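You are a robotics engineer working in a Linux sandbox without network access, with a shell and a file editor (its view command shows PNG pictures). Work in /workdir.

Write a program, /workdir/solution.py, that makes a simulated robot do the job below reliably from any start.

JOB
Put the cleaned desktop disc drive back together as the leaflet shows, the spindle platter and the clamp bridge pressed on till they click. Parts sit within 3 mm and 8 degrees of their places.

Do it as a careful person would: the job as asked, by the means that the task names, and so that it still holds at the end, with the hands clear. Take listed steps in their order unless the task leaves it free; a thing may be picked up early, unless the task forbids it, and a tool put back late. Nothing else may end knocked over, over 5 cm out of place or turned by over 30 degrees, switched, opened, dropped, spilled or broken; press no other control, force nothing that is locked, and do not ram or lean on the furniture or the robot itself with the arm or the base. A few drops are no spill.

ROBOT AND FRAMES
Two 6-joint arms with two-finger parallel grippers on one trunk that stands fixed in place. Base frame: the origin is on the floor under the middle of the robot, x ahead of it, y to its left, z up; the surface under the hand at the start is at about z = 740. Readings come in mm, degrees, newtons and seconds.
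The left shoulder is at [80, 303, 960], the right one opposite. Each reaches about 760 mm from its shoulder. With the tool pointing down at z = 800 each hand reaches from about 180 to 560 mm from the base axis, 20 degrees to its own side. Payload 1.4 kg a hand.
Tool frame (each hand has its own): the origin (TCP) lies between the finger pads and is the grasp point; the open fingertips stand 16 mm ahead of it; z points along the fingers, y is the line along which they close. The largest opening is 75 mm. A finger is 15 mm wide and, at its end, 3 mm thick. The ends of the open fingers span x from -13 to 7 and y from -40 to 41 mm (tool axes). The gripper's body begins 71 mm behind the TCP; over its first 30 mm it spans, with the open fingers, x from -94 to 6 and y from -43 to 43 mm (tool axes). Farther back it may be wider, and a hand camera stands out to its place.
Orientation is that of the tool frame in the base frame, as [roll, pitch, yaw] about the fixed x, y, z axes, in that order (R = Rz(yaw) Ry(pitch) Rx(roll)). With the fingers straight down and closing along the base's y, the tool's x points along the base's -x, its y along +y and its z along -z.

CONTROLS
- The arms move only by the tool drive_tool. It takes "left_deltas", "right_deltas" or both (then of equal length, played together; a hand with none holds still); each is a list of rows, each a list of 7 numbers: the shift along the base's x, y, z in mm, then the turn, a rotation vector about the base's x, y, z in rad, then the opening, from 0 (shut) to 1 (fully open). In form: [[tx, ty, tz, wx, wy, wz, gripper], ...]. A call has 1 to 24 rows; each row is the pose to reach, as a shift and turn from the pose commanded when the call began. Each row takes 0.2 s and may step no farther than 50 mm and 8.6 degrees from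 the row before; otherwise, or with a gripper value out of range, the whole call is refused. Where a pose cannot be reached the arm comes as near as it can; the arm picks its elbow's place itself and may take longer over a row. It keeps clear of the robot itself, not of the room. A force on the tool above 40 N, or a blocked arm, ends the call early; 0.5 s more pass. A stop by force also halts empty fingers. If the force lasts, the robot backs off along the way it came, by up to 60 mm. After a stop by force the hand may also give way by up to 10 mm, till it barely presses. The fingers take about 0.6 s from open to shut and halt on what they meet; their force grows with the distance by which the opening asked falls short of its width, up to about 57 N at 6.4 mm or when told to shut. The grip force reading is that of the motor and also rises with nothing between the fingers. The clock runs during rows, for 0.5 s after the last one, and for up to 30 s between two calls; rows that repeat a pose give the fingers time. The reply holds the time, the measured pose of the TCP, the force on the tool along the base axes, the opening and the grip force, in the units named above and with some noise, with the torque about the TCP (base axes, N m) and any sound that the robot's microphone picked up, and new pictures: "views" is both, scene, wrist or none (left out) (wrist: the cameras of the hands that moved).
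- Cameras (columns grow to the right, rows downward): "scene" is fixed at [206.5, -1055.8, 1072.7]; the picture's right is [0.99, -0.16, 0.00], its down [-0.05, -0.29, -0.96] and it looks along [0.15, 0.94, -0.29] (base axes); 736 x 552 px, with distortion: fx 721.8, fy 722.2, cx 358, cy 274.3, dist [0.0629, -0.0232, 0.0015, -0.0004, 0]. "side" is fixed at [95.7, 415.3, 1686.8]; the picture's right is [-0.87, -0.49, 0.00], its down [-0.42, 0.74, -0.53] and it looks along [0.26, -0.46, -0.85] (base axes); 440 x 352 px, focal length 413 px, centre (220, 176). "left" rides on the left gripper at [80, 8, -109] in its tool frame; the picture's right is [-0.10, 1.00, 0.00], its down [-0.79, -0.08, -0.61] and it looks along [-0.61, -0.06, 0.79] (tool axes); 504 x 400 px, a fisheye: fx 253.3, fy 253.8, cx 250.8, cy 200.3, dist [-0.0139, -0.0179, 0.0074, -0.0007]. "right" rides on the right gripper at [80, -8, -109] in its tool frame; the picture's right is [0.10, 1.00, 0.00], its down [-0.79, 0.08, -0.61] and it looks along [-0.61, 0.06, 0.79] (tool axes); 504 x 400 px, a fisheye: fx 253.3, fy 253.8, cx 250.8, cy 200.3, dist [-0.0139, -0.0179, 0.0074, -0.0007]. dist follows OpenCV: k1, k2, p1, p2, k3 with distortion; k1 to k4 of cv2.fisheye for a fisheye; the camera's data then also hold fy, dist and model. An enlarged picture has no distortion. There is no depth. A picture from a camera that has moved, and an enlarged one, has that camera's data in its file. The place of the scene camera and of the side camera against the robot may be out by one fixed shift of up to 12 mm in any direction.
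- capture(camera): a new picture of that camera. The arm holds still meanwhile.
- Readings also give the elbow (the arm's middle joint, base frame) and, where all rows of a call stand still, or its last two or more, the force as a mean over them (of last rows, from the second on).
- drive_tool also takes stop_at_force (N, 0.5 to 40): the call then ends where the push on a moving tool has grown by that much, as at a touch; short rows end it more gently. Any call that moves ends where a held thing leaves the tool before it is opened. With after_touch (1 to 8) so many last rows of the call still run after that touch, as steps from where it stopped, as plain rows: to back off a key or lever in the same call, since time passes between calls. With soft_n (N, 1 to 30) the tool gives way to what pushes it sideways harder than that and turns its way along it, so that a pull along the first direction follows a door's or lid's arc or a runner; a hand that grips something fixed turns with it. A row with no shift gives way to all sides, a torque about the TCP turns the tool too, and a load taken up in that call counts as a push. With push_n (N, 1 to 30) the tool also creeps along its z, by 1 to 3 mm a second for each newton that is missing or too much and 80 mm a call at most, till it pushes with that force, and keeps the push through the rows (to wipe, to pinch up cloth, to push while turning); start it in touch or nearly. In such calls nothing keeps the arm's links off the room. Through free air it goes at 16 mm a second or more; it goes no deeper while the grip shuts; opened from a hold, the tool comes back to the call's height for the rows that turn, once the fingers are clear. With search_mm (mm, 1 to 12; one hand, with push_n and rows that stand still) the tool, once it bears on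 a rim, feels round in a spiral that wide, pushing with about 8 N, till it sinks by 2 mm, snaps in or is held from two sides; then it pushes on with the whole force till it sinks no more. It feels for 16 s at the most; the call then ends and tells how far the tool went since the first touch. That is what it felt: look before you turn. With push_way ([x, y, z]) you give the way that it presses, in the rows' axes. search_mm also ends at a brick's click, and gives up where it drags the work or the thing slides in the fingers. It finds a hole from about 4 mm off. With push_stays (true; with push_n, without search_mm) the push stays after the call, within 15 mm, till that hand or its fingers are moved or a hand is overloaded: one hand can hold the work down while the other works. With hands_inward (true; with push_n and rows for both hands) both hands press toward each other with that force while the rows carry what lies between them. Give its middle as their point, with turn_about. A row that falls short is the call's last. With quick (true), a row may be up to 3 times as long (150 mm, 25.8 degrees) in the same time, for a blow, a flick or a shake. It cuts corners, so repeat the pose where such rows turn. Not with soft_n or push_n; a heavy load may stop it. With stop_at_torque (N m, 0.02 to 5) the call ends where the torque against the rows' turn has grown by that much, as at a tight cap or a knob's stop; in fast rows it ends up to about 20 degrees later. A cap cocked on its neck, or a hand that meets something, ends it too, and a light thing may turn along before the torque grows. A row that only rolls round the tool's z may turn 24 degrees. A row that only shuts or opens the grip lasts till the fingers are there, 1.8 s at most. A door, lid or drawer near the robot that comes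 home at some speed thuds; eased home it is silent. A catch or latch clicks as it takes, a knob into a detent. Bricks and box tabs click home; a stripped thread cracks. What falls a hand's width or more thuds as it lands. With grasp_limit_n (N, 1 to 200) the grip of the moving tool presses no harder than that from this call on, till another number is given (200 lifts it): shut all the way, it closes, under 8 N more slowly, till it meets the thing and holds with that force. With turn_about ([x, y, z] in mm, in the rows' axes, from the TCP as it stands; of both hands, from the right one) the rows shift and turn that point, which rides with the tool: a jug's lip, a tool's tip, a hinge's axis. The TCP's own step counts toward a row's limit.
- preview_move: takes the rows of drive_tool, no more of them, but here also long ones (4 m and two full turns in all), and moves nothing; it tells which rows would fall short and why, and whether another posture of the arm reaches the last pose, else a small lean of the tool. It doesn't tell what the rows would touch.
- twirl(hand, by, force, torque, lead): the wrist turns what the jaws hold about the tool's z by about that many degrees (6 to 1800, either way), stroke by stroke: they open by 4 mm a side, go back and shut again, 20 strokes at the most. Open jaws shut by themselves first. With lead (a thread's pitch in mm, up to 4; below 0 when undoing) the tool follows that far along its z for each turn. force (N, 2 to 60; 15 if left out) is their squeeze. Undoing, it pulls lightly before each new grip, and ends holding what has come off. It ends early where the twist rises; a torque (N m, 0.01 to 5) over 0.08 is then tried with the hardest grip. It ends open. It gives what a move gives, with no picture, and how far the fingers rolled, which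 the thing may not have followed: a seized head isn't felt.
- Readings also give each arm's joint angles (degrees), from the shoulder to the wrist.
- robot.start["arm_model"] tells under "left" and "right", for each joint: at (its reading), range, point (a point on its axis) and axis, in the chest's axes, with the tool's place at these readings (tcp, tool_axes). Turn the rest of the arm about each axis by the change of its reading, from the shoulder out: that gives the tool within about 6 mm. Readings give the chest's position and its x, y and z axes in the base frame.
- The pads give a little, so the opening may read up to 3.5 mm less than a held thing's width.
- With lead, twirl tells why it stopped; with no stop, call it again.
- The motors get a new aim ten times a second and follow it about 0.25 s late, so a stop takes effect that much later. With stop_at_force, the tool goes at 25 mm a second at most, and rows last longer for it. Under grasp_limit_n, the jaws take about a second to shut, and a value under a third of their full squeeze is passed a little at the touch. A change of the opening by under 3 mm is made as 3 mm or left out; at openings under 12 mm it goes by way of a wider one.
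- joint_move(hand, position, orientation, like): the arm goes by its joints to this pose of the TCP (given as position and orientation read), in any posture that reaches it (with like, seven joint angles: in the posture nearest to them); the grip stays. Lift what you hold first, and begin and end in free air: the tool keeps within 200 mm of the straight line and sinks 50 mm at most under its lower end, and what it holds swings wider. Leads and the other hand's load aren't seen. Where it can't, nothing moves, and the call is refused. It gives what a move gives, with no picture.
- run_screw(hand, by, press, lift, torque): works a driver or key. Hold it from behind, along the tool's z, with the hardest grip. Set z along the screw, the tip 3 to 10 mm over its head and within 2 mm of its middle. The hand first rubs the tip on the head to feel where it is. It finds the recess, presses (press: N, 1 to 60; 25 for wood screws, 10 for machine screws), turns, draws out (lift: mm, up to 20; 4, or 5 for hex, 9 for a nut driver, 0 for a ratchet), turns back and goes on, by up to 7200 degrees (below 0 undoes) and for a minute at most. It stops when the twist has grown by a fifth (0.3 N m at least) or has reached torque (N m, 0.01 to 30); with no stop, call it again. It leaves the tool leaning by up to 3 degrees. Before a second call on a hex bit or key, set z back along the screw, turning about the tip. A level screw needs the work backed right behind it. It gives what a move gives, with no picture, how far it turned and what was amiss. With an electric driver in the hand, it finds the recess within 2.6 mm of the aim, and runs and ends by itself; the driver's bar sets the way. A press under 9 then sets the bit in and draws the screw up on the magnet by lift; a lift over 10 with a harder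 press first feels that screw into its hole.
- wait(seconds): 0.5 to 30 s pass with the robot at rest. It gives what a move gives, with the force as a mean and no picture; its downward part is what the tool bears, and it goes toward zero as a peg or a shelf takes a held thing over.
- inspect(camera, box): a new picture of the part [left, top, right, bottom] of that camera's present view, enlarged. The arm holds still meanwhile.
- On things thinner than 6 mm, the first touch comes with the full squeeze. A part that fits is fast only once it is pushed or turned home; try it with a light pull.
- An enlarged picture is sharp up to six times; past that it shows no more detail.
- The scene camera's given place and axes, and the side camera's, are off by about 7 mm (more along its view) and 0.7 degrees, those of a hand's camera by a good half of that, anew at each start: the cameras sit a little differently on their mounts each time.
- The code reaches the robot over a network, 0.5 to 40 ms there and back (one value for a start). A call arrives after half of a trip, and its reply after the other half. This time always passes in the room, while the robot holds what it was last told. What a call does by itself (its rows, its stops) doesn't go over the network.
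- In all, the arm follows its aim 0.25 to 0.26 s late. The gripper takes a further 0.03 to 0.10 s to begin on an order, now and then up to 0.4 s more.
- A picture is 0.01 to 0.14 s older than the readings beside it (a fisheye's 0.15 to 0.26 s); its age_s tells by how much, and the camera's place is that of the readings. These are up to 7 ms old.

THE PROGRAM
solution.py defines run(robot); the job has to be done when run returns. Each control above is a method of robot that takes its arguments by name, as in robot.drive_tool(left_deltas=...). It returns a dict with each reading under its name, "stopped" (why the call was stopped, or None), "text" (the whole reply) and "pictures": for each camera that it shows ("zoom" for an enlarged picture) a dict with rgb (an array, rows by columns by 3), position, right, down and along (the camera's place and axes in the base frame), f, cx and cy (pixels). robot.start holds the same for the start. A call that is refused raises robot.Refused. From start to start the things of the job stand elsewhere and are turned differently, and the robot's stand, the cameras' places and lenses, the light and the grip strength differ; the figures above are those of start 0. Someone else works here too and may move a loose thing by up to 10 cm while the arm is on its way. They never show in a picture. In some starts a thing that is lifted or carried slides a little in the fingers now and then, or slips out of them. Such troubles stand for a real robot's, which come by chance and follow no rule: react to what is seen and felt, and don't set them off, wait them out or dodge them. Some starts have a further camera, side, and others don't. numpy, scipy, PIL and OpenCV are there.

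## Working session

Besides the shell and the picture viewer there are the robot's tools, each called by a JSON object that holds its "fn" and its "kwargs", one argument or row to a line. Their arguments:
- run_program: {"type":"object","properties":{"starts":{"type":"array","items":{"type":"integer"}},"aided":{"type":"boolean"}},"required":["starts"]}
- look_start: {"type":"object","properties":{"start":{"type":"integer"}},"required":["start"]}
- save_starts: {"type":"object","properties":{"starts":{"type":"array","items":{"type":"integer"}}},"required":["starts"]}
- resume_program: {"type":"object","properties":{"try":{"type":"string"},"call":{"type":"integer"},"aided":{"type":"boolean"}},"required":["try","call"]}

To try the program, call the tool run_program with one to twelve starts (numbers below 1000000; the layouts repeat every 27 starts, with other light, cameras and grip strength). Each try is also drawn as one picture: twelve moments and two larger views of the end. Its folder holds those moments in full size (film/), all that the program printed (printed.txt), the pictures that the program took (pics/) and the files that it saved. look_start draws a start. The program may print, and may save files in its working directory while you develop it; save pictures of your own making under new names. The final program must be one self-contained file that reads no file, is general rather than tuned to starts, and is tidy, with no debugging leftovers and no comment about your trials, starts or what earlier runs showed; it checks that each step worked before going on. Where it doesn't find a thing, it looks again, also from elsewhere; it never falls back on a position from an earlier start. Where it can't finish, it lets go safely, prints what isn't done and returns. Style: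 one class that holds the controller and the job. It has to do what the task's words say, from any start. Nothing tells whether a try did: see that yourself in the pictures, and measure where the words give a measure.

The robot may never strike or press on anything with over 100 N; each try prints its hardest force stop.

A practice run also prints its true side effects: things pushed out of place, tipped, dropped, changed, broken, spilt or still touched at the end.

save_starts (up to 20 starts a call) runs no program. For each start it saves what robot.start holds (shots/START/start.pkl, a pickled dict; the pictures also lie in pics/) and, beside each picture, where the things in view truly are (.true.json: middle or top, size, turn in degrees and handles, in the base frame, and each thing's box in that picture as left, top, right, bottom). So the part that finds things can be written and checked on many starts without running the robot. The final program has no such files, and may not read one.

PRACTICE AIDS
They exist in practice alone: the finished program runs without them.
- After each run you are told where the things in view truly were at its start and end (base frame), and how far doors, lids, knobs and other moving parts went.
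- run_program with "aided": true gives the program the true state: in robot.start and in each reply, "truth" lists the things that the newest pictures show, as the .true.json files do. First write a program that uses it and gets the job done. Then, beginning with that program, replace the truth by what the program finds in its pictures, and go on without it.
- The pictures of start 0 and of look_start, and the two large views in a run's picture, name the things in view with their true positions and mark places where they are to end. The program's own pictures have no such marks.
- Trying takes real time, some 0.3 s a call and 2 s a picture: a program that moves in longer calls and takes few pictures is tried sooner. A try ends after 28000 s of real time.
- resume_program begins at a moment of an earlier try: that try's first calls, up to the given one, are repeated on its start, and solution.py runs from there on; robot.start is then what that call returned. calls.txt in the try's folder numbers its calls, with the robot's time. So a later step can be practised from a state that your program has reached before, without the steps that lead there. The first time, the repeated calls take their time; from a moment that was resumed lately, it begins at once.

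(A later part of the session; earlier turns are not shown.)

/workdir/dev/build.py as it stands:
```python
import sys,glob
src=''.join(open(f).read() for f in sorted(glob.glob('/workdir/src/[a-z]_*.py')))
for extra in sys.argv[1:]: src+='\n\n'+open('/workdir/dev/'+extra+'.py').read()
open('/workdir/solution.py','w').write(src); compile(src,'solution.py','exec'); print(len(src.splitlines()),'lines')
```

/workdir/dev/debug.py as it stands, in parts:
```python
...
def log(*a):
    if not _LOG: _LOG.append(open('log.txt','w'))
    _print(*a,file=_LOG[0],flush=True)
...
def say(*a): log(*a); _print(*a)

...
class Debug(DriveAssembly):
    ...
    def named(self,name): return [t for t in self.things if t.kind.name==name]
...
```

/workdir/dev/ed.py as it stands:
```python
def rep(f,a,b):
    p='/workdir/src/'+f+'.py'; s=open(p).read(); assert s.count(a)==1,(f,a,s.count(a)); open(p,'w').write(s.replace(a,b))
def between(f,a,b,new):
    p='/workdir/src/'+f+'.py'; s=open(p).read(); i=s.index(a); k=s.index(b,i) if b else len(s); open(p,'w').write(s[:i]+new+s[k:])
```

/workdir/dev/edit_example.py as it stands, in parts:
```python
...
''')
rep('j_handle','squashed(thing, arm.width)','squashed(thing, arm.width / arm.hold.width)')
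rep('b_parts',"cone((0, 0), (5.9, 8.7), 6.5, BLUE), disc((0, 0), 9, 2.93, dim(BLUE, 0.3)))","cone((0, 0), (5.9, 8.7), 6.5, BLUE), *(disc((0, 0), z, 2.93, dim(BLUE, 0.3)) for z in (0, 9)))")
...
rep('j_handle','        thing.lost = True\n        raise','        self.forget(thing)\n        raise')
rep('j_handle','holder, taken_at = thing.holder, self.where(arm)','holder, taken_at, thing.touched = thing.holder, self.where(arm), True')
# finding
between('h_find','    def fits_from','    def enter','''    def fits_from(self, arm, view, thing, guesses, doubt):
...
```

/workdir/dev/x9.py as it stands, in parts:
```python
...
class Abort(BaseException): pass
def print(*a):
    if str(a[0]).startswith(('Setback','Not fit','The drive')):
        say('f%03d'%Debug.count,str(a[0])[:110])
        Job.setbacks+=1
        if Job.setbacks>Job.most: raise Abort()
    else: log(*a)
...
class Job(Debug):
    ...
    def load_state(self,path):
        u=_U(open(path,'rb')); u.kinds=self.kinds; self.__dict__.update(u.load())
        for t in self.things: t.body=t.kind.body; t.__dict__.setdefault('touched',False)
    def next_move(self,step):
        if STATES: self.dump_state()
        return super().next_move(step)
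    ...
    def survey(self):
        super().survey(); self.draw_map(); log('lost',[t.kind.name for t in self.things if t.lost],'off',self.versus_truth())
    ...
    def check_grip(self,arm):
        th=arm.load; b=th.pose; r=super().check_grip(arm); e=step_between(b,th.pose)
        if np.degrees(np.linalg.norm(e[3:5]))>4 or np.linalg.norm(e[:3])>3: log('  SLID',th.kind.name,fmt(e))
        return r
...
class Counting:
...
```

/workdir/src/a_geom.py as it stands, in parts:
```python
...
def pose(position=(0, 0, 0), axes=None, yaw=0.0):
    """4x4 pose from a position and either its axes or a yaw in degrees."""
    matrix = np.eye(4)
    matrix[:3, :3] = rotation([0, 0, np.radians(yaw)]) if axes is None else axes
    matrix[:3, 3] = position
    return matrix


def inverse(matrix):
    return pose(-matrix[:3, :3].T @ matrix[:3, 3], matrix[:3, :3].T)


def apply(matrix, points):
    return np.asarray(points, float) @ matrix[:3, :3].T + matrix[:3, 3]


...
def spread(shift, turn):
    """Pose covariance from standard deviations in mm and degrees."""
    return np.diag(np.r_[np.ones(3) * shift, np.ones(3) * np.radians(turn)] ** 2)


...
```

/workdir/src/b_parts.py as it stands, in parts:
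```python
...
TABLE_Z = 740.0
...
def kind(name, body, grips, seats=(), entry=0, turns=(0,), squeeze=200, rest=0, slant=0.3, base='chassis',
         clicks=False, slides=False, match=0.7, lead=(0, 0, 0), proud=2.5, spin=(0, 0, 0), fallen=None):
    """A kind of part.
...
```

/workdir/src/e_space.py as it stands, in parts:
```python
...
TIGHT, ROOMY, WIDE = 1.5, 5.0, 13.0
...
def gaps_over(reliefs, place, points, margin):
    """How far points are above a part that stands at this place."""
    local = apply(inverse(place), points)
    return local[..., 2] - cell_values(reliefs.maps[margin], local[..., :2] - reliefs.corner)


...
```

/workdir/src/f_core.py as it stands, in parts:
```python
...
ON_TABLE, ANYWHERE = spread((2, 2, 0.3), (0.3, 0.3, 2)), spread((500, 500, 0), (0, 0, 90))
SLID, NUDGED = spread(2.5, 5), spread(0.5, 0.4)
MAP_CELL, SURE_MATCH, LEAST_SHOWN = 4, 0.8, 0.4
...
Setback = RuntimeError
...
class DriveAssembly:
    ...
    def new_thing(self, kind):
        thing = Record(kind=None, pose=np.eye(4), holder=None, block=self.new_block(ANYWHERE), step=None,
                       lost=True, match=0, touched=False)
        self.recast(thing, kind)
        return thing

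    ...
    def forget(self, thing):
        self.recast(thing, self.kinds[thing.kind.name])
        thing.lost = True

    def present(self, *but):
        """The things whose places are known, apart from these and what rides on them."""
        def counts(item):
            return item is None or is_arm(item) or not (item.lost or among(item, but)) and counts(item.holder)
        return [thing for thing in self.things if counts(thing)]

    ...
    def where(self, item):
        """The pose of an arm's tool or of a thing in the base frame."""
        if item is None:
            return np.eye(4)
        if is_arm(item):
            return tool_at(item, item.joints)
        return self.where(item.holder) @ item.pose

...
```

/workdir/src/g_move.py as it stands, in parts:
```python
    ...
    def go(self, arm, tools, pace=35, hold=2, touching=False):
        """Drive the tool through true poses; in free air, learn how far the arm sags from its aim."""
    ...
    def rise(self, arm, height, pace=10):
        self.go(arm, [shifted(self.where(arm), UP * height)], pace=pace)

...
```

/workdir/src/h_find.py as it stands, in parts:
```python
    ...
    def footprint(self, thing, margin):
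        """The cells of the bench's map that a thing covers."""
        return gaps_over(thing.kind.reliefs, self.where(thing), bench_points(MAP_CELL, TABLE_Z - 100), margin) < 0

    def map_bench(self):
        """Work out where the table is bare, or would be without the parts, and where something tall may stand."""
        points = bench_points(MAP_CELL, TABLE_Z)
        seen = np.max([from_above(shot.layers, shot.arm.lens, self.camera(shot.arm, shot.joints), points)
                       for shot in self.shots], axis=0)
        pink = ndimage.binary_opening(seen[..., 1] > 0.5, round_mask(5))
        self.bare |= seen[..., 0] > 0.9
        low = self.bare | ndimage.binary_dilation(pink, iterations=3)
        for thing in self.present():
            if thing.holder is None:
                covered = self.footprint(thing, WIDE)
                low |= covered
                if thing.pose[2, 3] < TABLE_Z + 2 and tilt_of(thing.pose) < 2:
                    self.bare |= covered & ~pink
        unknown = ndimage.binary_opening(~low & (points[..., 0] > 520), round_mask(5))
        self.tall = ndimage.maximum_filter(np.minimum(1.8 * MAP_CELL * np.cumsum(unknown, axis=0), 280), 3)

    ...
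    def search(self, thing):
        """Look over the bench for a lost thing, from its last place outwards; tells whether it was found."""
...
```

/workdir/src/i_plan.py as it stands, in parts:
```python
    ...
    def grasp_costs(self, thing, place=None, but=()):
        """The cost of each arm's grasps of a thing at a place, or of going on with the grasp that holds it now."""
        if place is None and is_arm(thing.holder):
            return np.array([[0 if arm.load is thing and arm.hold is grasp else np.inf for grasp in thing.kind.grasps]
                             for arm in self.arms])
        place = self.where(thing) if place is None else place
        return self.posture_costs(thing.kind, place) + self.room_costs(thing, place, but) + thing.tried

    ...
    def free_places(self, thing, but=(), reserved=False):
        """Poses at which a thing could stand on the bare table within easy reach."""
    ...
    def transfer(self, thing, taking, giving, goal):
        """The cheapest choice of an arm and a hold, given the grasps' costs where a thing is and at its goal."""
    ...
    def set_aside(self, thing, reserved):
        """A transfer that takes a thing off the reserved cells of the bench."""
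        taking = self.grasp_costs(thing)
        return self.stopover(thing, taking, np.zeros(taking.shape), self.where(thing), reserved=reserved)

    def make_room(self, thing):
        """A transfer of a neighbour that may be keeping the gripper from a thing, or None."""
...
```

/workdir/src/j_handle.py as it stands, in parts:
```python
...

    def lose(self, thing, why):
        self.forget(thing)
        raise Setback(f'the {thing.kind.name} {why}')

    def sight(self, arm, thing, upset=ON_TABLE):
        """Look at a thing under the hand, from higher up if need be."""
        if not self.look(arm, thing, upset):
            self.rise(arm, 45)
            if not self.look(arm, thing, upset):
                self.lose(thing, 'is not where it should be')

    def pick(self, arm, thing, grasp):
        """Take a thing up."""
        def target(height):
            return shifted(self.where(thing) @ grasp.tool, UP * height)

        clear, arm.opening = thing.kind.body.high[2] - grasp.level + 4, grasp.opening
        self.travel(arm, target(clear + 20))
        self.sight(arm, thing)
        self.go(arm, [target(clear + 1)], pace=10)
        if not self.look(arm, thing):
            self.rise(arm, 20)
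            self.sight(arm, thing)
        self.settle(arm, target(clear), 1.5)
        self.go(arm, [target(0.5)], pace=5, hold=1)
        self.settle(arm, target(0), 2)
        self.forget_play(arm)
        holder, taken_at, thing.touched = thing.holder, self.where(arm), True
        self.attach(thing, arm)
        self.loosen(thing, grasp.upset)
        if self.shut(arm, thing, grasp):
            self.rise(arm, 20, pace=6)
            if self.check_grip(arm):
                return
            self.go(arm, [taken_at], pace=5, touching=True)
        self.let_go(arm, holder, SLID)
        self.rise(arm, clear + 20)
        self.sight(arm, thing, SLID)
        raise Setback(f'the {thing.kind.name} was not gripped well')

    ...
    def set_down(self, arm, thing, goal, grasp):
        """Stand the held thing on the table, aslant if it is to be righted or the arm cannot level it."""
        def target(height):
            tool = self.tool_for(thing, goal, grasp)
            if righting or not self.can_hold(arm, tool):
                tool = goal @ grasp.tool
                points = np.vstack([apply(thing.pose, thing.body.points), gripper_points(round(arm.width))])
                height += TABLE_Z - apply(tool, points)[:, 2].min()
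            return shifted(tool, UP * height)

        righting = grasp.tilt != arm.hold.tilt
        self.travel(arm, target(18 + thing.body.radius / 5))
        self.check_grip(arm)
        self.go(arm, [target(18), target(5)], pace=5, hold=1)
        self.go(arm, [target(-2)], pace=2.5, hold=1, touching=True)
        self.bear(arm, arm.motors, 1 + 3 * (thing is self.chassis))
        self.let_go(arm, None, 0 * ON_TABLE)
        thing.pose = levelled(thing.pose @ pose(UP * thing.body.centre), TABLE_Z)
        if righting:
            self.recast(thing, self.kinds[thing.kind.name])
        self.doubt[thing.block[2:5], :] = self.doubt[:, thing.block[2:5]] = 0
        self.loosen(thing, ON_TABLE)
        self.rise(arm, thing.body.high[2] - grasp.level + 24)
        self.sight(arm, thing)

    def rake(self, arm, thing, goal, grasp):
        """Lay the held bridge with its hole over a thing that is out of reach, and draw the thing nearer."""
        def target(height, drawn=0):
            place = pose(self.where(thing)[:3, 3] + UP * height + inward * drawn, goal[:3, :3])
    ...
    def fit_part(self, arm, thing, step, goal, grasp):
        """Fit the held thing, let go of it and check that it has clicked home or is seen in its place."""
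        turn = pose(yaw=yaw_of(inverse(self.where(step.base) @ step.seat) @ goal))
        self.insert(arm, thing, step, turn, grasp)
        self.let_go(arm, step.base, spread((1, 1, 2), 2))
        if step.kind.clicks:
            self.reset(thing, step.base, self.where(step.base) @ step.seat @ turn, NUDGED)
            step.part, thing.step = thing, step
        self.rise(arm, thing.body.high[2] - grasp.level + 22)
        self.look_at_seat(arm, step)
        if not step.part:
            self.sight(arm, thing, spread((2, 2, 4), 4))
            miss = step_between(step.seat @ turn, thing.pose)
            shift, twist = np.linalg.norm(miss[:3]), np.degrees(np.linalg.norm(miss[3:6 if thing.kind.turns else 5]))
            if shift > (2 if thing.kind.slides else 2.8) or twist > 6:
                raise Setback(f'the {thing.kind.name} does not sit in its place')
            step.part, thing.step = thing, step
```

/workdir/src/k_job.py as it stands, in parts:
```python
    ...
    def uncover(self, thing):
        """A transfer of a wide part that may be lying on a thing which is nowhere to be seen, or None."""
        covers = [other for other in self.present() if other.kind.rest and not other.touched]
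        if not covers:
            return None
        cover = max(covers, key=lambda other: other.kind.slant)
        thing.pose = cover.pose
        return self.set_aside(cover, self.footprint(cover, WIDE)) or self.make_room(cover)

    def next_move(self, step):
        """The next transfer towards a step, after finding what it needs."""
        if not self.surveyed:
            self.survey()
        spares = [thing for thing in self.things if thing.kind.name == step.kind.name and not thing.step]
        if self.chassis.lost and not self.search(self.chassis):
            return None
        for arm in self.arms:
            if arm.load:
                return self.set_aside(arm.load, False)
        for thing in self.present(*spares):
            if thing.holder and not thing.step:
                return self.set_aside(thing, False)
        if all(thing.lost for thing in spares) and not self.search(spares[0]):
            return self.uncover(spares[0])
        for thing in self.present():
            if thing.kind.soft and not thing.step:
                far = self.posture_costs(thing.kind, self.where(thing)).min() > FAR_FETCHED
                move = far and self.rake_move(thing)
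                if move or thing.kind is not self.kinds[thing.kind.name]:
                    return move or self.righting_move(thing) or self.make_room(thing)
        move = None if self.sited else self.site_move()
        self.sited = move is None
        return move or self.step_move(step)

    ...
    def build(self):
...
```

```bash
cd /workdir && export OMP_NUM_THREADS=1 OPENBLAS_NUM_THREADS=1 && cat > /tmp/e3.py <<'EOF'
exec(open('/workdir/dev/ed.py').read())
rep('f_core',"lost=True, match=0, touched=False)","lost=True, match=0, moved=False, perched=False)")
rep('f_core',"SLID, NUDGED = spread(2.5, 5), spread(0.5, 0.4)","SLID, ASKEW, NUDGED = spread(2.5, 5), spread((2, 2, 4), 4), spread(0.5, 0.4)")
rep('j_handle',"""        holder, taken_at, thing.touched = thing.holder, self.where(arm), True
""","""        holder, taken_at = thing.holder, self.where(arm)
""")
rep('j_handle',"""            if self.check_grip(arm):
                return
            self.go(arm, [taken_at]""","""            if self.check_grip(arm):
                thing.perched = False
                return
            self.go(arm, [taken_at]""")
rep('j_handle',"""        self.rise(arm, thing.body.high[2] - grasp.level + 24)
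        self.sight(arm, thing)
""","""        self.rise(arm, thing.body.high[2] - grasp.level + 24)
        self.sight(arm, thing, ASKEW)
        thing.moved, thing.perched = True, thing.pose[2, 3] > TABLE_Z + 3.5
        if thing.perched:
            raise Setback(f'the {thing.kind.name} has come to stand on something')
""")
rep('j_handle',"self.sight(arm, thing, spread((2, 2, 4), 4))","self.sight(arm, thing, ASKEW)")
rep('j_handle',"""    def lose(self, thing, why):
        self.forget(thing)
""","""    def lose(self, thing, why):
        \"\"\"Give up a thing's place; it may now be under anything, even under what has been moved before.\"\"\"
        self.forget(thing)
        for other in self.things:
            other.moved = False
""")
between('k_job',"        covers = [other for","    def next_move","""        def remoteness(cover):
            gap = np.linalg.norm((cover.pose - thing.pose)[:2, 3]) - cover.kind.body.radius
            return gap if thing.match else -cover.kind.slant

        covers = [other for other in self.present() if other.holder is None and not other.moved
                  and (other.kind.rest or other is self.chassis)]
        if not covers:
            return None
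        cover = min(covers, key=remoteness)
        thing.pose = thing.pose if thing.match else cover.pose
        self.sited &= cover is not self.chassis
        return self.set_aside(cover, self.footprint(cover, WIDE)) or self.make_room(cover)

""")
rep('k_job',"""        if not self.surveyed:
            self.survey()
""","""        for thing in self.present():
            move = thing.perched and self.set_aside(thing, self.footprint(thing, WIDE))
            if move:
                self.surveyed = self.sited = False
                return move
        if not self.surveyed:
            self.survey()
""")
EOF
python3 /tmp/e3.py && sed -i "s/; t.__dict__.setdefault('touched',False)//" dev/x9.py && cat > dev/x21.py <<'EOF'
class Perch(Job):
    done=False
    def next_move(self,step):
        if not Perch.done:
            self.survey(); Perch.done=True
            pick=int(abs(self.robot.start['left_position'][0]*10))%3
            for name in (('chassis','loader','deck')*2)[pick:pick+3]:
                cover=self.named(name)[0]
                for v in self.named('damper')+(self.named('platter') if name=='chassis' else []):
                    if v.lost: continue
                    at=self.where(v); v.lost=True; taking=self.grasp_costs(cover); best=None
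                    for p in self.free_places(cover):
                        if gaps_over(cover.kind.reliefs,p,at[:3,3]*[1,1,0],TIGHT)<0 and np.abs(apply(inverse(p),at[:3,3])[:2]/cover.body.high[:2]).max()<0.75:
                            m=self.transfer(cover,taking,self.grasp_costs(cover,p),p)
                            if m.cost<(best.cost if best else 7): best=m
                    v.lost=False
                    if best:
                        near=[q for q in self.free_places(v) if gaps_over(cover.kind.reliefs,best.goal,q[:3,3]*[1,1,0],WIDE)>0]
                        v.pose=min(near,key=lambda q:np.linalg.norm((q-at)[:2,3]))
                        say('PERCH',name,'on',v.kind.name,at[:2,3],'believed',v.pose[:2,3]); return best
            raise Abort()
        if step.kind.name=='yellow gear': say('dampers done'); raise Abort()
        return super().next_move(step)
def run(robot):
    j=Perch(Counting(robot))
    try: j.build()
    except Abort: pass
    finally: say('moves',Job.moves,'real %.0f'%(time.time()-Debug.t0))
EOF
python3 dev/build.py debug x9 x21; awk 'length>120{print FILENAME":"FNR": "length}' src/*.py
```

```text
2237 lines
```

{"fn": "run_program", "kwargs": {
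  "starts": [14,16,19,20,24,26],
  "aided": true
}}

```text
start 14: the program ran to its end; ended at 442 s after 407 calls; force stops 0; side effects: none; picture: runs/052_start14/film.png
truly, at the start (base frame, mm): drive chassis middle [442.0, 163.0, 762.0], turned 13.0 degrees; controller board middle [566.0, -127.0, 753.0], turned -125.0 degrees; rubber damper middle [595.0, 144.0, 744.0], turned 36.0 degrees; rubber damper middle [582.0, -198.0, 744.0], turned -122.0 degrees; rubber damper middle [403.0, -113.0, 744.0], turned 177.0 degrees; rubber damper middle [487.0, -111.0, 744.0], turned 57.0 degrees; motor deck middle [370.0, -221.0, 748.0], turned 14.0 degrees; laser pickup middle [573.0, 74.0, 745.0], turned -67.0 degrees; large gear middle [302.0, 91.0, 747.0], turned -139.0 degrees; small gear middle [353.0, 16.0, 747.0], turned 97.0 degrees; medium gear middle [427.0, -35.0, 747.0], turned 130.0 degrees; disc loader middle [523.0, 368.0, 756.0], turned -99.0 degrees; clamp disc middle [387.0, 544.0, 746.0], turned 91.0 degrees; spindle platter middle [274.0, -16.0, 745.0], turned -49.0 degrees; clamp bridge middle [447.0, 484.0, 753.0], turned 1.0 degrees; flat return box left lid wing middle [361.0, -597.0, 741.0], turned to 0.0 degrees (shut 90.0, open 0.0)
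truly, at the end (base frame, mm): drive chassis middle [358.0, 96.0, 762.0], turned 140.0 degrees; controller board middle [344.0, 80.0, 748.0], turned 140.0 degrees; rubber damper middle [343.0, 137.0, 748.0], turned 38.0 degrees; rubber damper middle [401.0, 88.0, 748.0], turned -7.0 degrees; rubber damper middle [347.0, 23.0, 748.0], turned -116.0 degrees; rubber damper middle [288.0, 72.0, 748.0], turned -33.0 degrees; motor deck middle [370.0, -221.0, 748.0], turned 14.0 degrees; laser pickup middle [573.0, 74.0, 745.0], turned -67.0 degrees; large gear middle [327.0, -40.0, 747.0], turned -151.0 degrees; small gear middle [342.0, -85.0, 747.0], turned 84.0 degrees; medium gear middle [427.0, -35.0, 747.0], turned 130.0 degrees; disc loader middle [523.0, 368.0, 756.0], turned -99.0 degrees; clamp disc middle [387.0, 544.0, 746.0], turned 91.0 degrees; spindle platter middle [274.0, -16.0, 745.0], turned -49.0 degrees; clamp bridge middle [447.0, 484.0, 753.0], turned 1.0 degrees; antistatic pad middle [543.0, -35.0, 745.0], turned -90.0 degrees
truly, parts that move: flat return box left lid wing turns from 90 (shut) to 0 (open) degrees: 0 at the start, 0 to 0 on the way, 0 at the end; flat return box lid flap turns from 90 (shut) to 0 (open) degrees: 0 at the start, 0 to 0 on the way, 0 at the end
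PERCH chassis on damper [596.4 140.1] believed [524.  66.]
f159 Setback: the damper is not where it should be.
f202 Setback: the damper has slid in the fingers.
dampers done
moves 12 real 684

start 16: the program ran to its end; ended at 364 s after 418 calls; force stops 0; side effects: none; picture: runs/052_start16/film.png
truly, at the start (base frame, mm): drive chassis middle [401.0, 225.0, 762.0], turned 6.0 degrees; controller board middle [464.0, -150.0, 753.0], turned -96.0 degrees; rubber damper middle [326.0, 25.0, 744.0], turned -147.0 degrees; rubber damper middle [451.0, 25.0, 744.0], turned -145.0 degrees; rubber damper middle [509.0, -271.0, 744.0], turned -86.0 degrees; rubber damper middle [332.0, 86.0, 744.0], turned 74.0 degrees; motor deck middle [359.0, -65.0, 756.0], turned 6.0 degrees; laser pickup middle [253.0, 81.0, 745.0], turned 122.0 degrees; large gear middle [308.0, -162.0, 747.0], turned 19.0 degrees; small gear middle [336.0, -281.0, 747.0], turned 146.0 degrees; medium gear middle [573.0, -187.0, 747.0], turned 22.0 degrees; disc loader middle [430.0, 408.0, 756.0], turned -87.0 degrees; clamp disc middle [546.0, 209.0, 746.0], turned -105.0 degrees; spindle platter middle [501.0, -84.0, 745.0], turned -171.0 degrees; clamp bridge middle [443.0, 556.0, 753.0], turned -30.0 degrees; flat return box left lid wing middle [311.0, -547.0, 741.0], turned to 0.0 degrees (shut 90.0, open 0.0)
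truly, at the end (base frame, mm): drive chassis middle [560.0, -354.0, 762.0], turned -61.0 degrees; controller board middle [577.0, -344.0, 748.0], turned -61.0 degrees; rubber damper middle [595.0, -290.0, 748.0], turned -172.0 degrees; rubber damper middle [632.0, -356.0, 748.0], turned -174.0 degrees; rubber damper middle [559.0, -398.0, 748.0], turned -75.0 degrees; rubber damper middle [522.0, -331.0, 748.0], turned -7.0 degrees; motor deck middle [359.0, -65.0, 756.0], turned 6.0 degrees; laser pickup middle [253.0, 81.0, 745.0], turned 122.0 degrees; large gear middle [308.0, -162.0, 747.0], turned 19.0 degrees; small gear middle [336.0, -281.0, 747.0], turned 146.0 degrees; medium gear middle [573.0, -187.0, 747.0], turned 22.0 degrees; disc loader middle [430.0, 408.0, 756.0], turned -87.0 degrees; clamp disc middle [546.0, 209.0, 746.0], turned -105.0 degrees; spindle platter middle [501.0, -84.0, 745.0], turned -171.0 degrees; clamp bridge middle [443.0, 556.0, 753.0], turned -30.0 degrees; flat return box lid flap middle [418.0, -457.0, 741.0], turned to 0.0 degrees (shut 90.0, open 0.0)
truly, parts that move: flat return box left lid wing turns from 90 (shut) to 0 (open) degrees: 0 at the start, 0 to 0 on the way, 0 at the end; flat return box lid flap turns from 90 (shut) to 0 (open) degrees: 0 at the start, 0 to 0 on the way, 0 at the end; flat return box right lid wing turns from 90 (shut) to 0 (open) degrees: 0 at the start, 0 to 0 on the way, 0 at the end
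PERCH chassis on damper [330.4  87.7] believed [290.  44.]
f086 Setback: the chassis has come to stand on something.
dampers done
moves 7 real 660

start 19: the program ran to its end; ended at 442 s after 453 calls; force stops 0; side effects: none; picture: runs/052_start19/film.png
truly, at the start (base frame, mm): drive chassis middle [443.0, 174.0, 762.0], turned -91.0 degrees; controller board middle [589.0, -149.0, 753.0], turned -61.0 degrees; rubber damper middle [555.0, 196.0, 744.0], turned 162.0 degrees; rubber damper middle [392.0, 49.0, 744.0], turned -128.0 degrees; rubber damper middle [694.0, -197.0, 744.0], turned 140.0 degrees; rubber damper middle [279.0, -43.0, 744.0], turned -102.0 degrees; motor deck middle [558.0, -3.0, 758.0], turned -47.0 degrees; laser pickup middle [416.0, -110.0, 745.0], turned 97.0 degrees; large gear middle [288.0, 245.0, 747.0], turned 178.0 degrees; small gear middle [537.0, -229.0, 747.0], turned 135.0 degrees; medium gear middle [346.0, -289.0, 747.0], turned 20.0 degrees; disc loader middle [427.0, 350.0, 756.0], turned -77.0 degrees; clamp disc middle [590.0, 334.0, 746.0], turned 31.0 degrees; spindle platter middle [300.0, -137.0, 745.0], turned -174.0 degrees; clamp bridge middle [530.0, 475.0, 753.0], turned 0.0 degrees; antistatic pad middle [431.0, 351.0, 747.0], turned -77.0 degrees
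truly, at the end (base frame, mm): drive chassis middle [380.0, 1.0, 762.0], turned -80.0 degrees; controller board middle [399.0, 4.0, 748.0], turned -80.0 degrees; rubber damper middle [448.0, -25.0, 748.0], turned 96.0 degrees; rubber damper middle [434.0, 50.0, 748.0], turned 130.0 degrees; rubber damper middle [365.0, -40.0, 748.0], turned -144.0 degrees; rubber damper middle [352.0, 35.0, 748.0], turned -20.0 degrees; motor deck middle [558.0, -3.0, 758.0], turned -47.0 degrees; laser pickup middle [416.0, -110.0, 745.0], turned 97.0 degrees; large gear middle [288.0, 245.0, 747.0], turned 178.0 degrees; small gear middle [537.0, -229.0, 747.0], turned 135.0 degrees; medium gear middle [346.0, -289.0, 747.0], turned 20.0 degrees; disc loader middle [427.0, 350.0, 756.0], turned -77.0 degrees; clamp disc middle [590.0, 334.0, 746.0], turned 31.0 degrees; spindle platter middle [300.0, -137.0, 745.0], turned -174.0 degrees; clamp bridge middle [530.0, 475.0, 753.0], turned 0.0 degrees; antistatic pad middle [542.0, -31.0, 745.0], turned -61.0 degrees
truly, parts that move: flat return box left lid wing turns from 90 (shut) to 0 (open) degrees: 0 at the start, 0 to 0 on the way, 0 at the end; flat return box lid flap turns from 90 (shut) to 0 (open) degrees: 0 at the start, 0 to 0 on the way, 0 at the end
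PERCH chassis on damper [392.4  45.1] believed [362. -44.]
f080 Setback: the chassis has come to stand on something.
dampers done
moves 10 real 789

start 20: the program ran to its end; ended at 448 s after 465 calls; force stops 1, the hardest at 40 N; side effects: none; picture: runs/052_start20/film.png
truly, at the start (base frame, mm): drive chassis middle [495.0, 79.0, 762.0], turned -83.0 degrees; controller board middle [562.0, -227.0, 753.0], turned -105.0 degrees; rubber damper middle [648.0, 58.0, 744.0], turned -160.0 degrees; rubber damper middle [286.0, -330.0, 744.0], turned 88.0 degrees; rubber damper middle [290.0, -235.0, 744.0], turned -113.0 degrees; rubber damper middle [391.0, -394.0, 744.0], turned -19.0 degrees; motor deck middle [420.0, -267.0, 748.0], turned 113.0 degrees; laser pickup middle [676.0, -231.0, 745.0], turned -16.0 degrees; large gear middle [362.0, -140.0, 747.0], turned -175.0 degrees; small gear middle [468.0, -375.0, 747.0], turned 76.0 degrees; medium gear middle [358.0, 91.0, 747.0], turned 49.0 degrees; disc loader middle [534.0, 247.0, 756.0], turned -92.0 degrees; clamp disc middle [307.0, 377.0, 746.0], turned -34.0 degrees; spindle platter middle [318.0, -75.0, 745.0], turned 88.0 degrees; clamp bridge middle [435.0, 430.0, 753.0], turned -1.0 degrees; antistatic pad middle [543.0, -135.0, 745.0], turned -90.0 degrees
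truly, at the end (base frame, mm): drive chassis middle [365.0, -14.0, 762.0], turned -100.0 degrees; controller board middle [384.0, -17.0, 748.0], turned -100.0 degrees; rubber damper middle [336.0, -47.0, 748.0], turned -144.0 degrees; rubber damper middle [350.0, 27.0, 748.0], turned 49.0 degrees; rubber damper middle [432.0, 13.0, 748.0], turned -71.0 degrees; rubber damper middle [419.0, -61.0, 748.0], turned 122.0 degrees; motor deck middle [451.0, -236.0, 748.0], turned 100.0 degrees; laser pickup middle [676.0, -231.0, 745.0], turned -16.0 degrees; large gear middle [362.0, -140.0, 747.0], turned -175.0 degrees; small gear middle [468.0, -375.0, 747.0], turned 76.0 degrees; medium gear middle [358.0, 91.0, 747.0], turned 49.0 degrees; disc loader middle [534.0, 247.0, 756.0], turned -92.0 degrees; clamp disc middle [307.0, 377.0, 746.0], turned -34.0 degrees; spindle platter middle [288.0, -129.0, 745.0], turned 88.0 degrees; clamp bridge middle [435.0, 430.0, 753.0], turned -1.0 degrees; antistatic pad middle [543.0, -135.0, 745.0], turned -90.0 degrees
truly, parts that move: flat return box lid flap turns from 90 (shut) to 0 (open) degrees: 0 at the start, 0 to 0 on the way, 0 at the end
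PERCH deck on damper [ 289.2 -241.6] believed [ 290. -176.]
f081 Setback: the deck has come to stand on something.
f265 Setback: the damper is not where it should be.
dampers done
moves 11 real 784

start 24: the program ran to its end; ended at 469 s after 468 calls; force stops 0; side effects: none; picture: runs/052_start24/film.png
truly, at the start (base frame, mm): drive chassis middle [353.0, 172.0, 762.0], turned 96.0 degrees; controller board middle [595.0, -201.0, 753.0], turned -87.0 degrees; rubber damper middle [293.0, -225.0, 744.0], turned -85.0 degrees; rubber damper middle [504.0, 120.0, 744.0], turned 68.0 degrees; rubber damper middle [530.0, 86.0, 744.0], turned -107.0 degrees; rubber damper middle [290.0, -80.0, 744.0], turned -42.0 degrees; motor deck middle [543.0, -52.0, 758.0], turned 6.0 degrees; laser pickup middle [486.0, -241.0, 745.0], turned -67.0 degrees; large gear middle [369.0, -122.0, 747.0], turned 159.0 degrees; small gear middle [436.0, -221.0, 747.0], turned 96.0 degrees; medium gear middle [659.0, -149.0, 747.0], turned 101.0 degrees; disc loader middle [536.0, 360.0, 756.0], turned -101.0 degrees; clamp disc middle [522.0, 179.0, 746.0], turned -168.0 degrees; spindle platter middle [410.0, 21.0, 745.0], turned 131.0 degrees; clamp bridge middle [580.0, 517.0, 753.0], turned -8.0 degrees; flat return box left lid wing middle [361.0, -597.0, 741.0], turned to 0.0 degrees (shut 90.0, open 0.0)
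truly, at the end (base frame, mm): drive chassis middle [359.0, 69.0, 762.0], turned -60.0 degrees; controller board middle [377.0, 79.0, 748.0], turned -60.0 degrees; rubber damper middle [432.0, 67.0, 748.0], turned 43.0 degrees; rubber damper middle [394.0, 134.0, 748.0], turned -89.0 degrees; rubber damper middle [359.0, 26.0, 748.0], turned -130.0 degrees; rubber damper middle [321.0, 91.0, 748.0], turned -16.0 degrees; motor deck middle [362.0, -280.0, 748.0], turned -60.0 degrees; laser pickup middle [486.0, -241.0, 745.0], turned -67.0 degrees; large gear middle [369.0, -122.0, 747.0], turned 159.0 degrees; small gear middle [494.0, -150.0, 747.0], turned 112.0 degrees; medium gear middle [659.0, -149.0, 747.0], turned 101.0 degrees; disc loader middle [536.0, 360.0, 756.0], turned -101.0 degrees; clamp disc middle [522.0, 179.0, 746.0], turned -168.0 degrees; spindle platter middle [433.0, -83.0, 745.0], turned 118.0 degrees; clamp bridge middle [580.0, 517.0, 753.0], turned -8.0 degrees; antistatic pad middle [521.0, -63.0, 745.0], turned -70.0 degrees
truly, parts that move: flat return box left lid wing turns from 90 (shut) to 0 (open) degrees: 0 at the start, 0 to 0 on the way, 0 at the end; flat return box lid flap turns from 90 (shut) to 0 (open) degrees: 0 at the start, 0 to 0 on the way, 0 at the end
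PERCH deck on damper [531.2  80.3] believed [488.  88.]
f085 Setback: the deck has come to stand on something.
dampers done
moves 10 real 794

start 26: the program ran to its end; ended at 519 s after 389 calls; force stops 1, the hardest at 40 N; side effects: none; picture: runs/052_start26/film.png
truly, at the start (base frame, mm): drive chassis middle [461.0, 25.0, 762.0], turned 100.0 degrees; controller board middle [538.0, -316.0, 753.0], turned -99.0 degrees; rubber damper middle [259.0, -220.0, 744.0], turned -137.0 degrees; rubber damper middle [343.0, 24.0, 744.0], turned 94.0 degrees; rubber damper middle [307.0, -63.0, 744.0], turned -99.0 degrees; rubber damper middle [306.0, -488.0, 744.0], turned -45.0 degrees; motor deck middle [461.0, -198.0, 758.0], turned -156.0 degrees; laser pickup middle [422.0, -310.0, 745.0], turned 94.0 degrees; large gear middle [359.0, -201.0, 747.0], turned -87.0 degrees; small gear middle [323.0, -360.0, 747.0], turned 41.0 degrees; medium gear middle [576.0, -162.0, 747.0], turned 106.0 degrees; disc loader middle [456.0, 215.0, 756.0], turned -87.0 degrees; clamp disc middle [251.0, 47.0, 746.0], turned 107.0 degrees; spindle platter middle [524.0, -100.0, 745.0], turned -144.0 degrees; clamp bridge middle [526.0, 359.0, 753.0], turned -18.0 degrees; antistatic pad middle [493.0, -185.0, 745.0], turned -90.0 degrees
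truly, at the end (base frame, mm): drive chassis middle [415.0, -44.0, 762.0], turned 120.0 degrees; controller board middle [397.0, -54.0, 748.0], turned 120.0 degrees; rubber damper middle [380.0, -108.0, 748.0], turned -102.0 degrees; rubber damper middle [342.0, -42.0, 748.0], turned -17.0 degrees; rubber damper middle [453.0, -65.0, 748.0], turned -149.0 degrees; rubber damper middle [415.0, 0.0, 748.0], turned -30.0 degrees; motor deck middle [461.0, -198.0, 758.0], turned -156.0 degrees; laser pickup middle [422.0, -310.0, 745.0], turned 94.0 degrees; large gear middle [359.0, -201.0, 747.0], turned -87.0 degrees; small gear middle [323.0, -360.0, 747.0], turned 41.0 degrees; medium gear middle [576.0, -162.0, 747.0], turned 106.0 degrees; disc loader middle [563.0, -459.0, 746.0], turned -60.0 degrees; clamp disc middle [251.0, 47.0, 746.0], turned 107.0 degrees; spindle platter middle [524.0, -100.0, 745.0], turned -144.0 degrees; clamp bridge middle [526.0, 359.0, 753.0], turned -18.0 degrees; antistatic pad middle [493.0, -185.0, 745.0], turned -90.0 degrees
truly, parts that move: flat return box lid flap turns from 90 (shut) to 0 (open) degrees: 0 at the start, 0 to 0 on the way, 0 at the end; flat return box left lid wing turns from 90 (shut) to 0 (open) degrees: 0 at the start, 0 to 0 on the way, 0 at the end
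PERCH loader on damper [ 305.2 -491.5] believed [ 362. -462.]
f099 Setback: the damper is not where it should be.
dampers done
moves 9 real 915
```

```bash
cd /workdir; for r in 052_start20 052_start26; do grep -n -B4 -A3 "   ! [^N]" runs/$r/log.txt | cut -c1-120; done; grep -l "passed its limit" runs/0[345]*/log.txt | tr '\n' ' '; python3 - <<'EOF'
import re,glob,numpy as np
for run in ('046','049','050','051','052'):
    v=[]
    for f in glob.glob(f'/workdir/runs/{run}_start*/log.txt'):
        for b in open(f).read().split('\n== ')[1:]:
            if b.startswith('damper'):
                m=re.search(r'shut w (\S+) F (\S+)',b)
                if m: v.append((float(m[1]),float(m[2])))
    v=np.array(v); print(run,len(v),'w',np.percentile(v[:,0],[5,25,50,75,95]),'F',np.percentile(v[:,1],[5,25,50,75,95]).round())
EOF
```

```text
246-  seated board [ 0.5 -0.5  0.4 -0.3  0.   0.2]
247-== damper R10 w13 SEAT [1.1] t=262 real 428 call 295
248-   f186 r damper m=0.96 n=173 s=0.6 [ 1.4 -0.3  0.4] [ 0.1 -0.1  0. ]
249-   f187 r damper m=0.95 n=193 s=1.2 [-0.1  1.  -0.3] [ 0.   0.2 -0. ]
250:   ! stopped in row 1 (right hand): the force on the tool passed its limit at 40 N (the readings are from after the 
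251-  shut w 7.6 F 41.6
252-  shut w 9.8 F 10.3
253-   f188 r damper m=0.85 n=162 s=2.1 [-0.6 -0.2  3.1] [ 1.3  1.9 -1. ]
212-  seated damper [ -0.1   0.5  -0.3   0.3   0.1 131.4]
213-== damper R-10 w13 SEAT [2.4] t=369 real 684 call 274
214-   f153 r damper m=0.96 n=177 s=1.5 [2.1 2.  0. ] [-0.1  0.   0. ]
215-   f154 r damper m=0.95 n=198 s=0.6 [ 0.4 -0.1  0. ] [-0.2  0.1  0. ]
216:   ! stopped in row 2 (right hand): the force on the tool passed its limit at 40 N (the readings are from after the 
217-  shut w 8.6 F 21.1
218-  shut w 10.0 F 9.7
219-   f155 r damper m=0.90 n=165 s=1.0 [ 0.2  1.  -0.9] [-0.6  1.7  0.7]
runs/037_start78/log.txt runs/050_start141/log.txt runs/051_start146/log.txt runs/052_start20/log.txt runs/052_start26/log.txt 046 86 w [ 8.8   9.4   9.55 10.1  10.5 ] F [ 8.  9. 13. 15. 20.]
049 67 w [ 8.6  9.5 10.  10.4 11. ] F [ 8.  8. 11. 15. 24.]
050 57 w [ 8.28  9.3   9.8  10.2  10.52] F [ 8.  8. 12. 16. 27.]
051 62 w [ 7.8    9.     9.8   10.275 10.5  ] F [ 8.  9. 12. 18. 32.]
052 28 w [ 8.6    8.95  10.1   10.3   10.565] F [ 8.  8.  9. 18. 21.]
```

```bash
cd /workdir && ls && ls src dev && python3 dev/build.py && wc solution.py
```

```text
dev
pics
runs
shots
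solution.py
src
src_old_1
src_old_10
src_old_11
src_old_2
src_old_3
src_old_4
src_old_5
src_old_6
src_old_7
src_old_8
src_old_9
start0
view
dev:
arm1.py
arm2.py
arm_fits.pkl
base.py
build.py
cal2.py
cal3.py
cal4.py
cal5.py
calib.py
camerr.py
close.py
debug.py
e1.py
e2.py
e3.py
ed.py
edit_example.py
env.py
fr.py
g1.py
g2.py
g3.py
h1.py
h2.py
h3.py
id1.py
id2.py
id3.py
id4.py
kin.py
l.sh
lay.py
m.sh
models0.py
montage.py
off.py
p1.py
p2.py
p3.py
params.json
plot.py
pmodels.py
r1.py
res.py
s1.py
s2.py
s3.py
seat.py
st.py
sub.py
t1.py
t2.py
t3.py
t4.py
t5.py
tri.py
truth.py
vis.py
x1.py
x10.py
x11.py
x12.py
x13.py
x14.py
x15.py
x16.py
x17.py
x18.py
x19.py
x2.py
x20.py
x21.py
x3.py
x4.py
x5.py
x6.py
x7.py
x8.py
x9.py

src:
a_geom.py
b_parts.py
c_fit.py
d_arm.py
e_space.py
e_spot.py
f_core.py
g_move.py
h_find.py
i_plan.py
j_handle.py
k_job.py
2067 lines
  2067  13161 111039 solution.py
```

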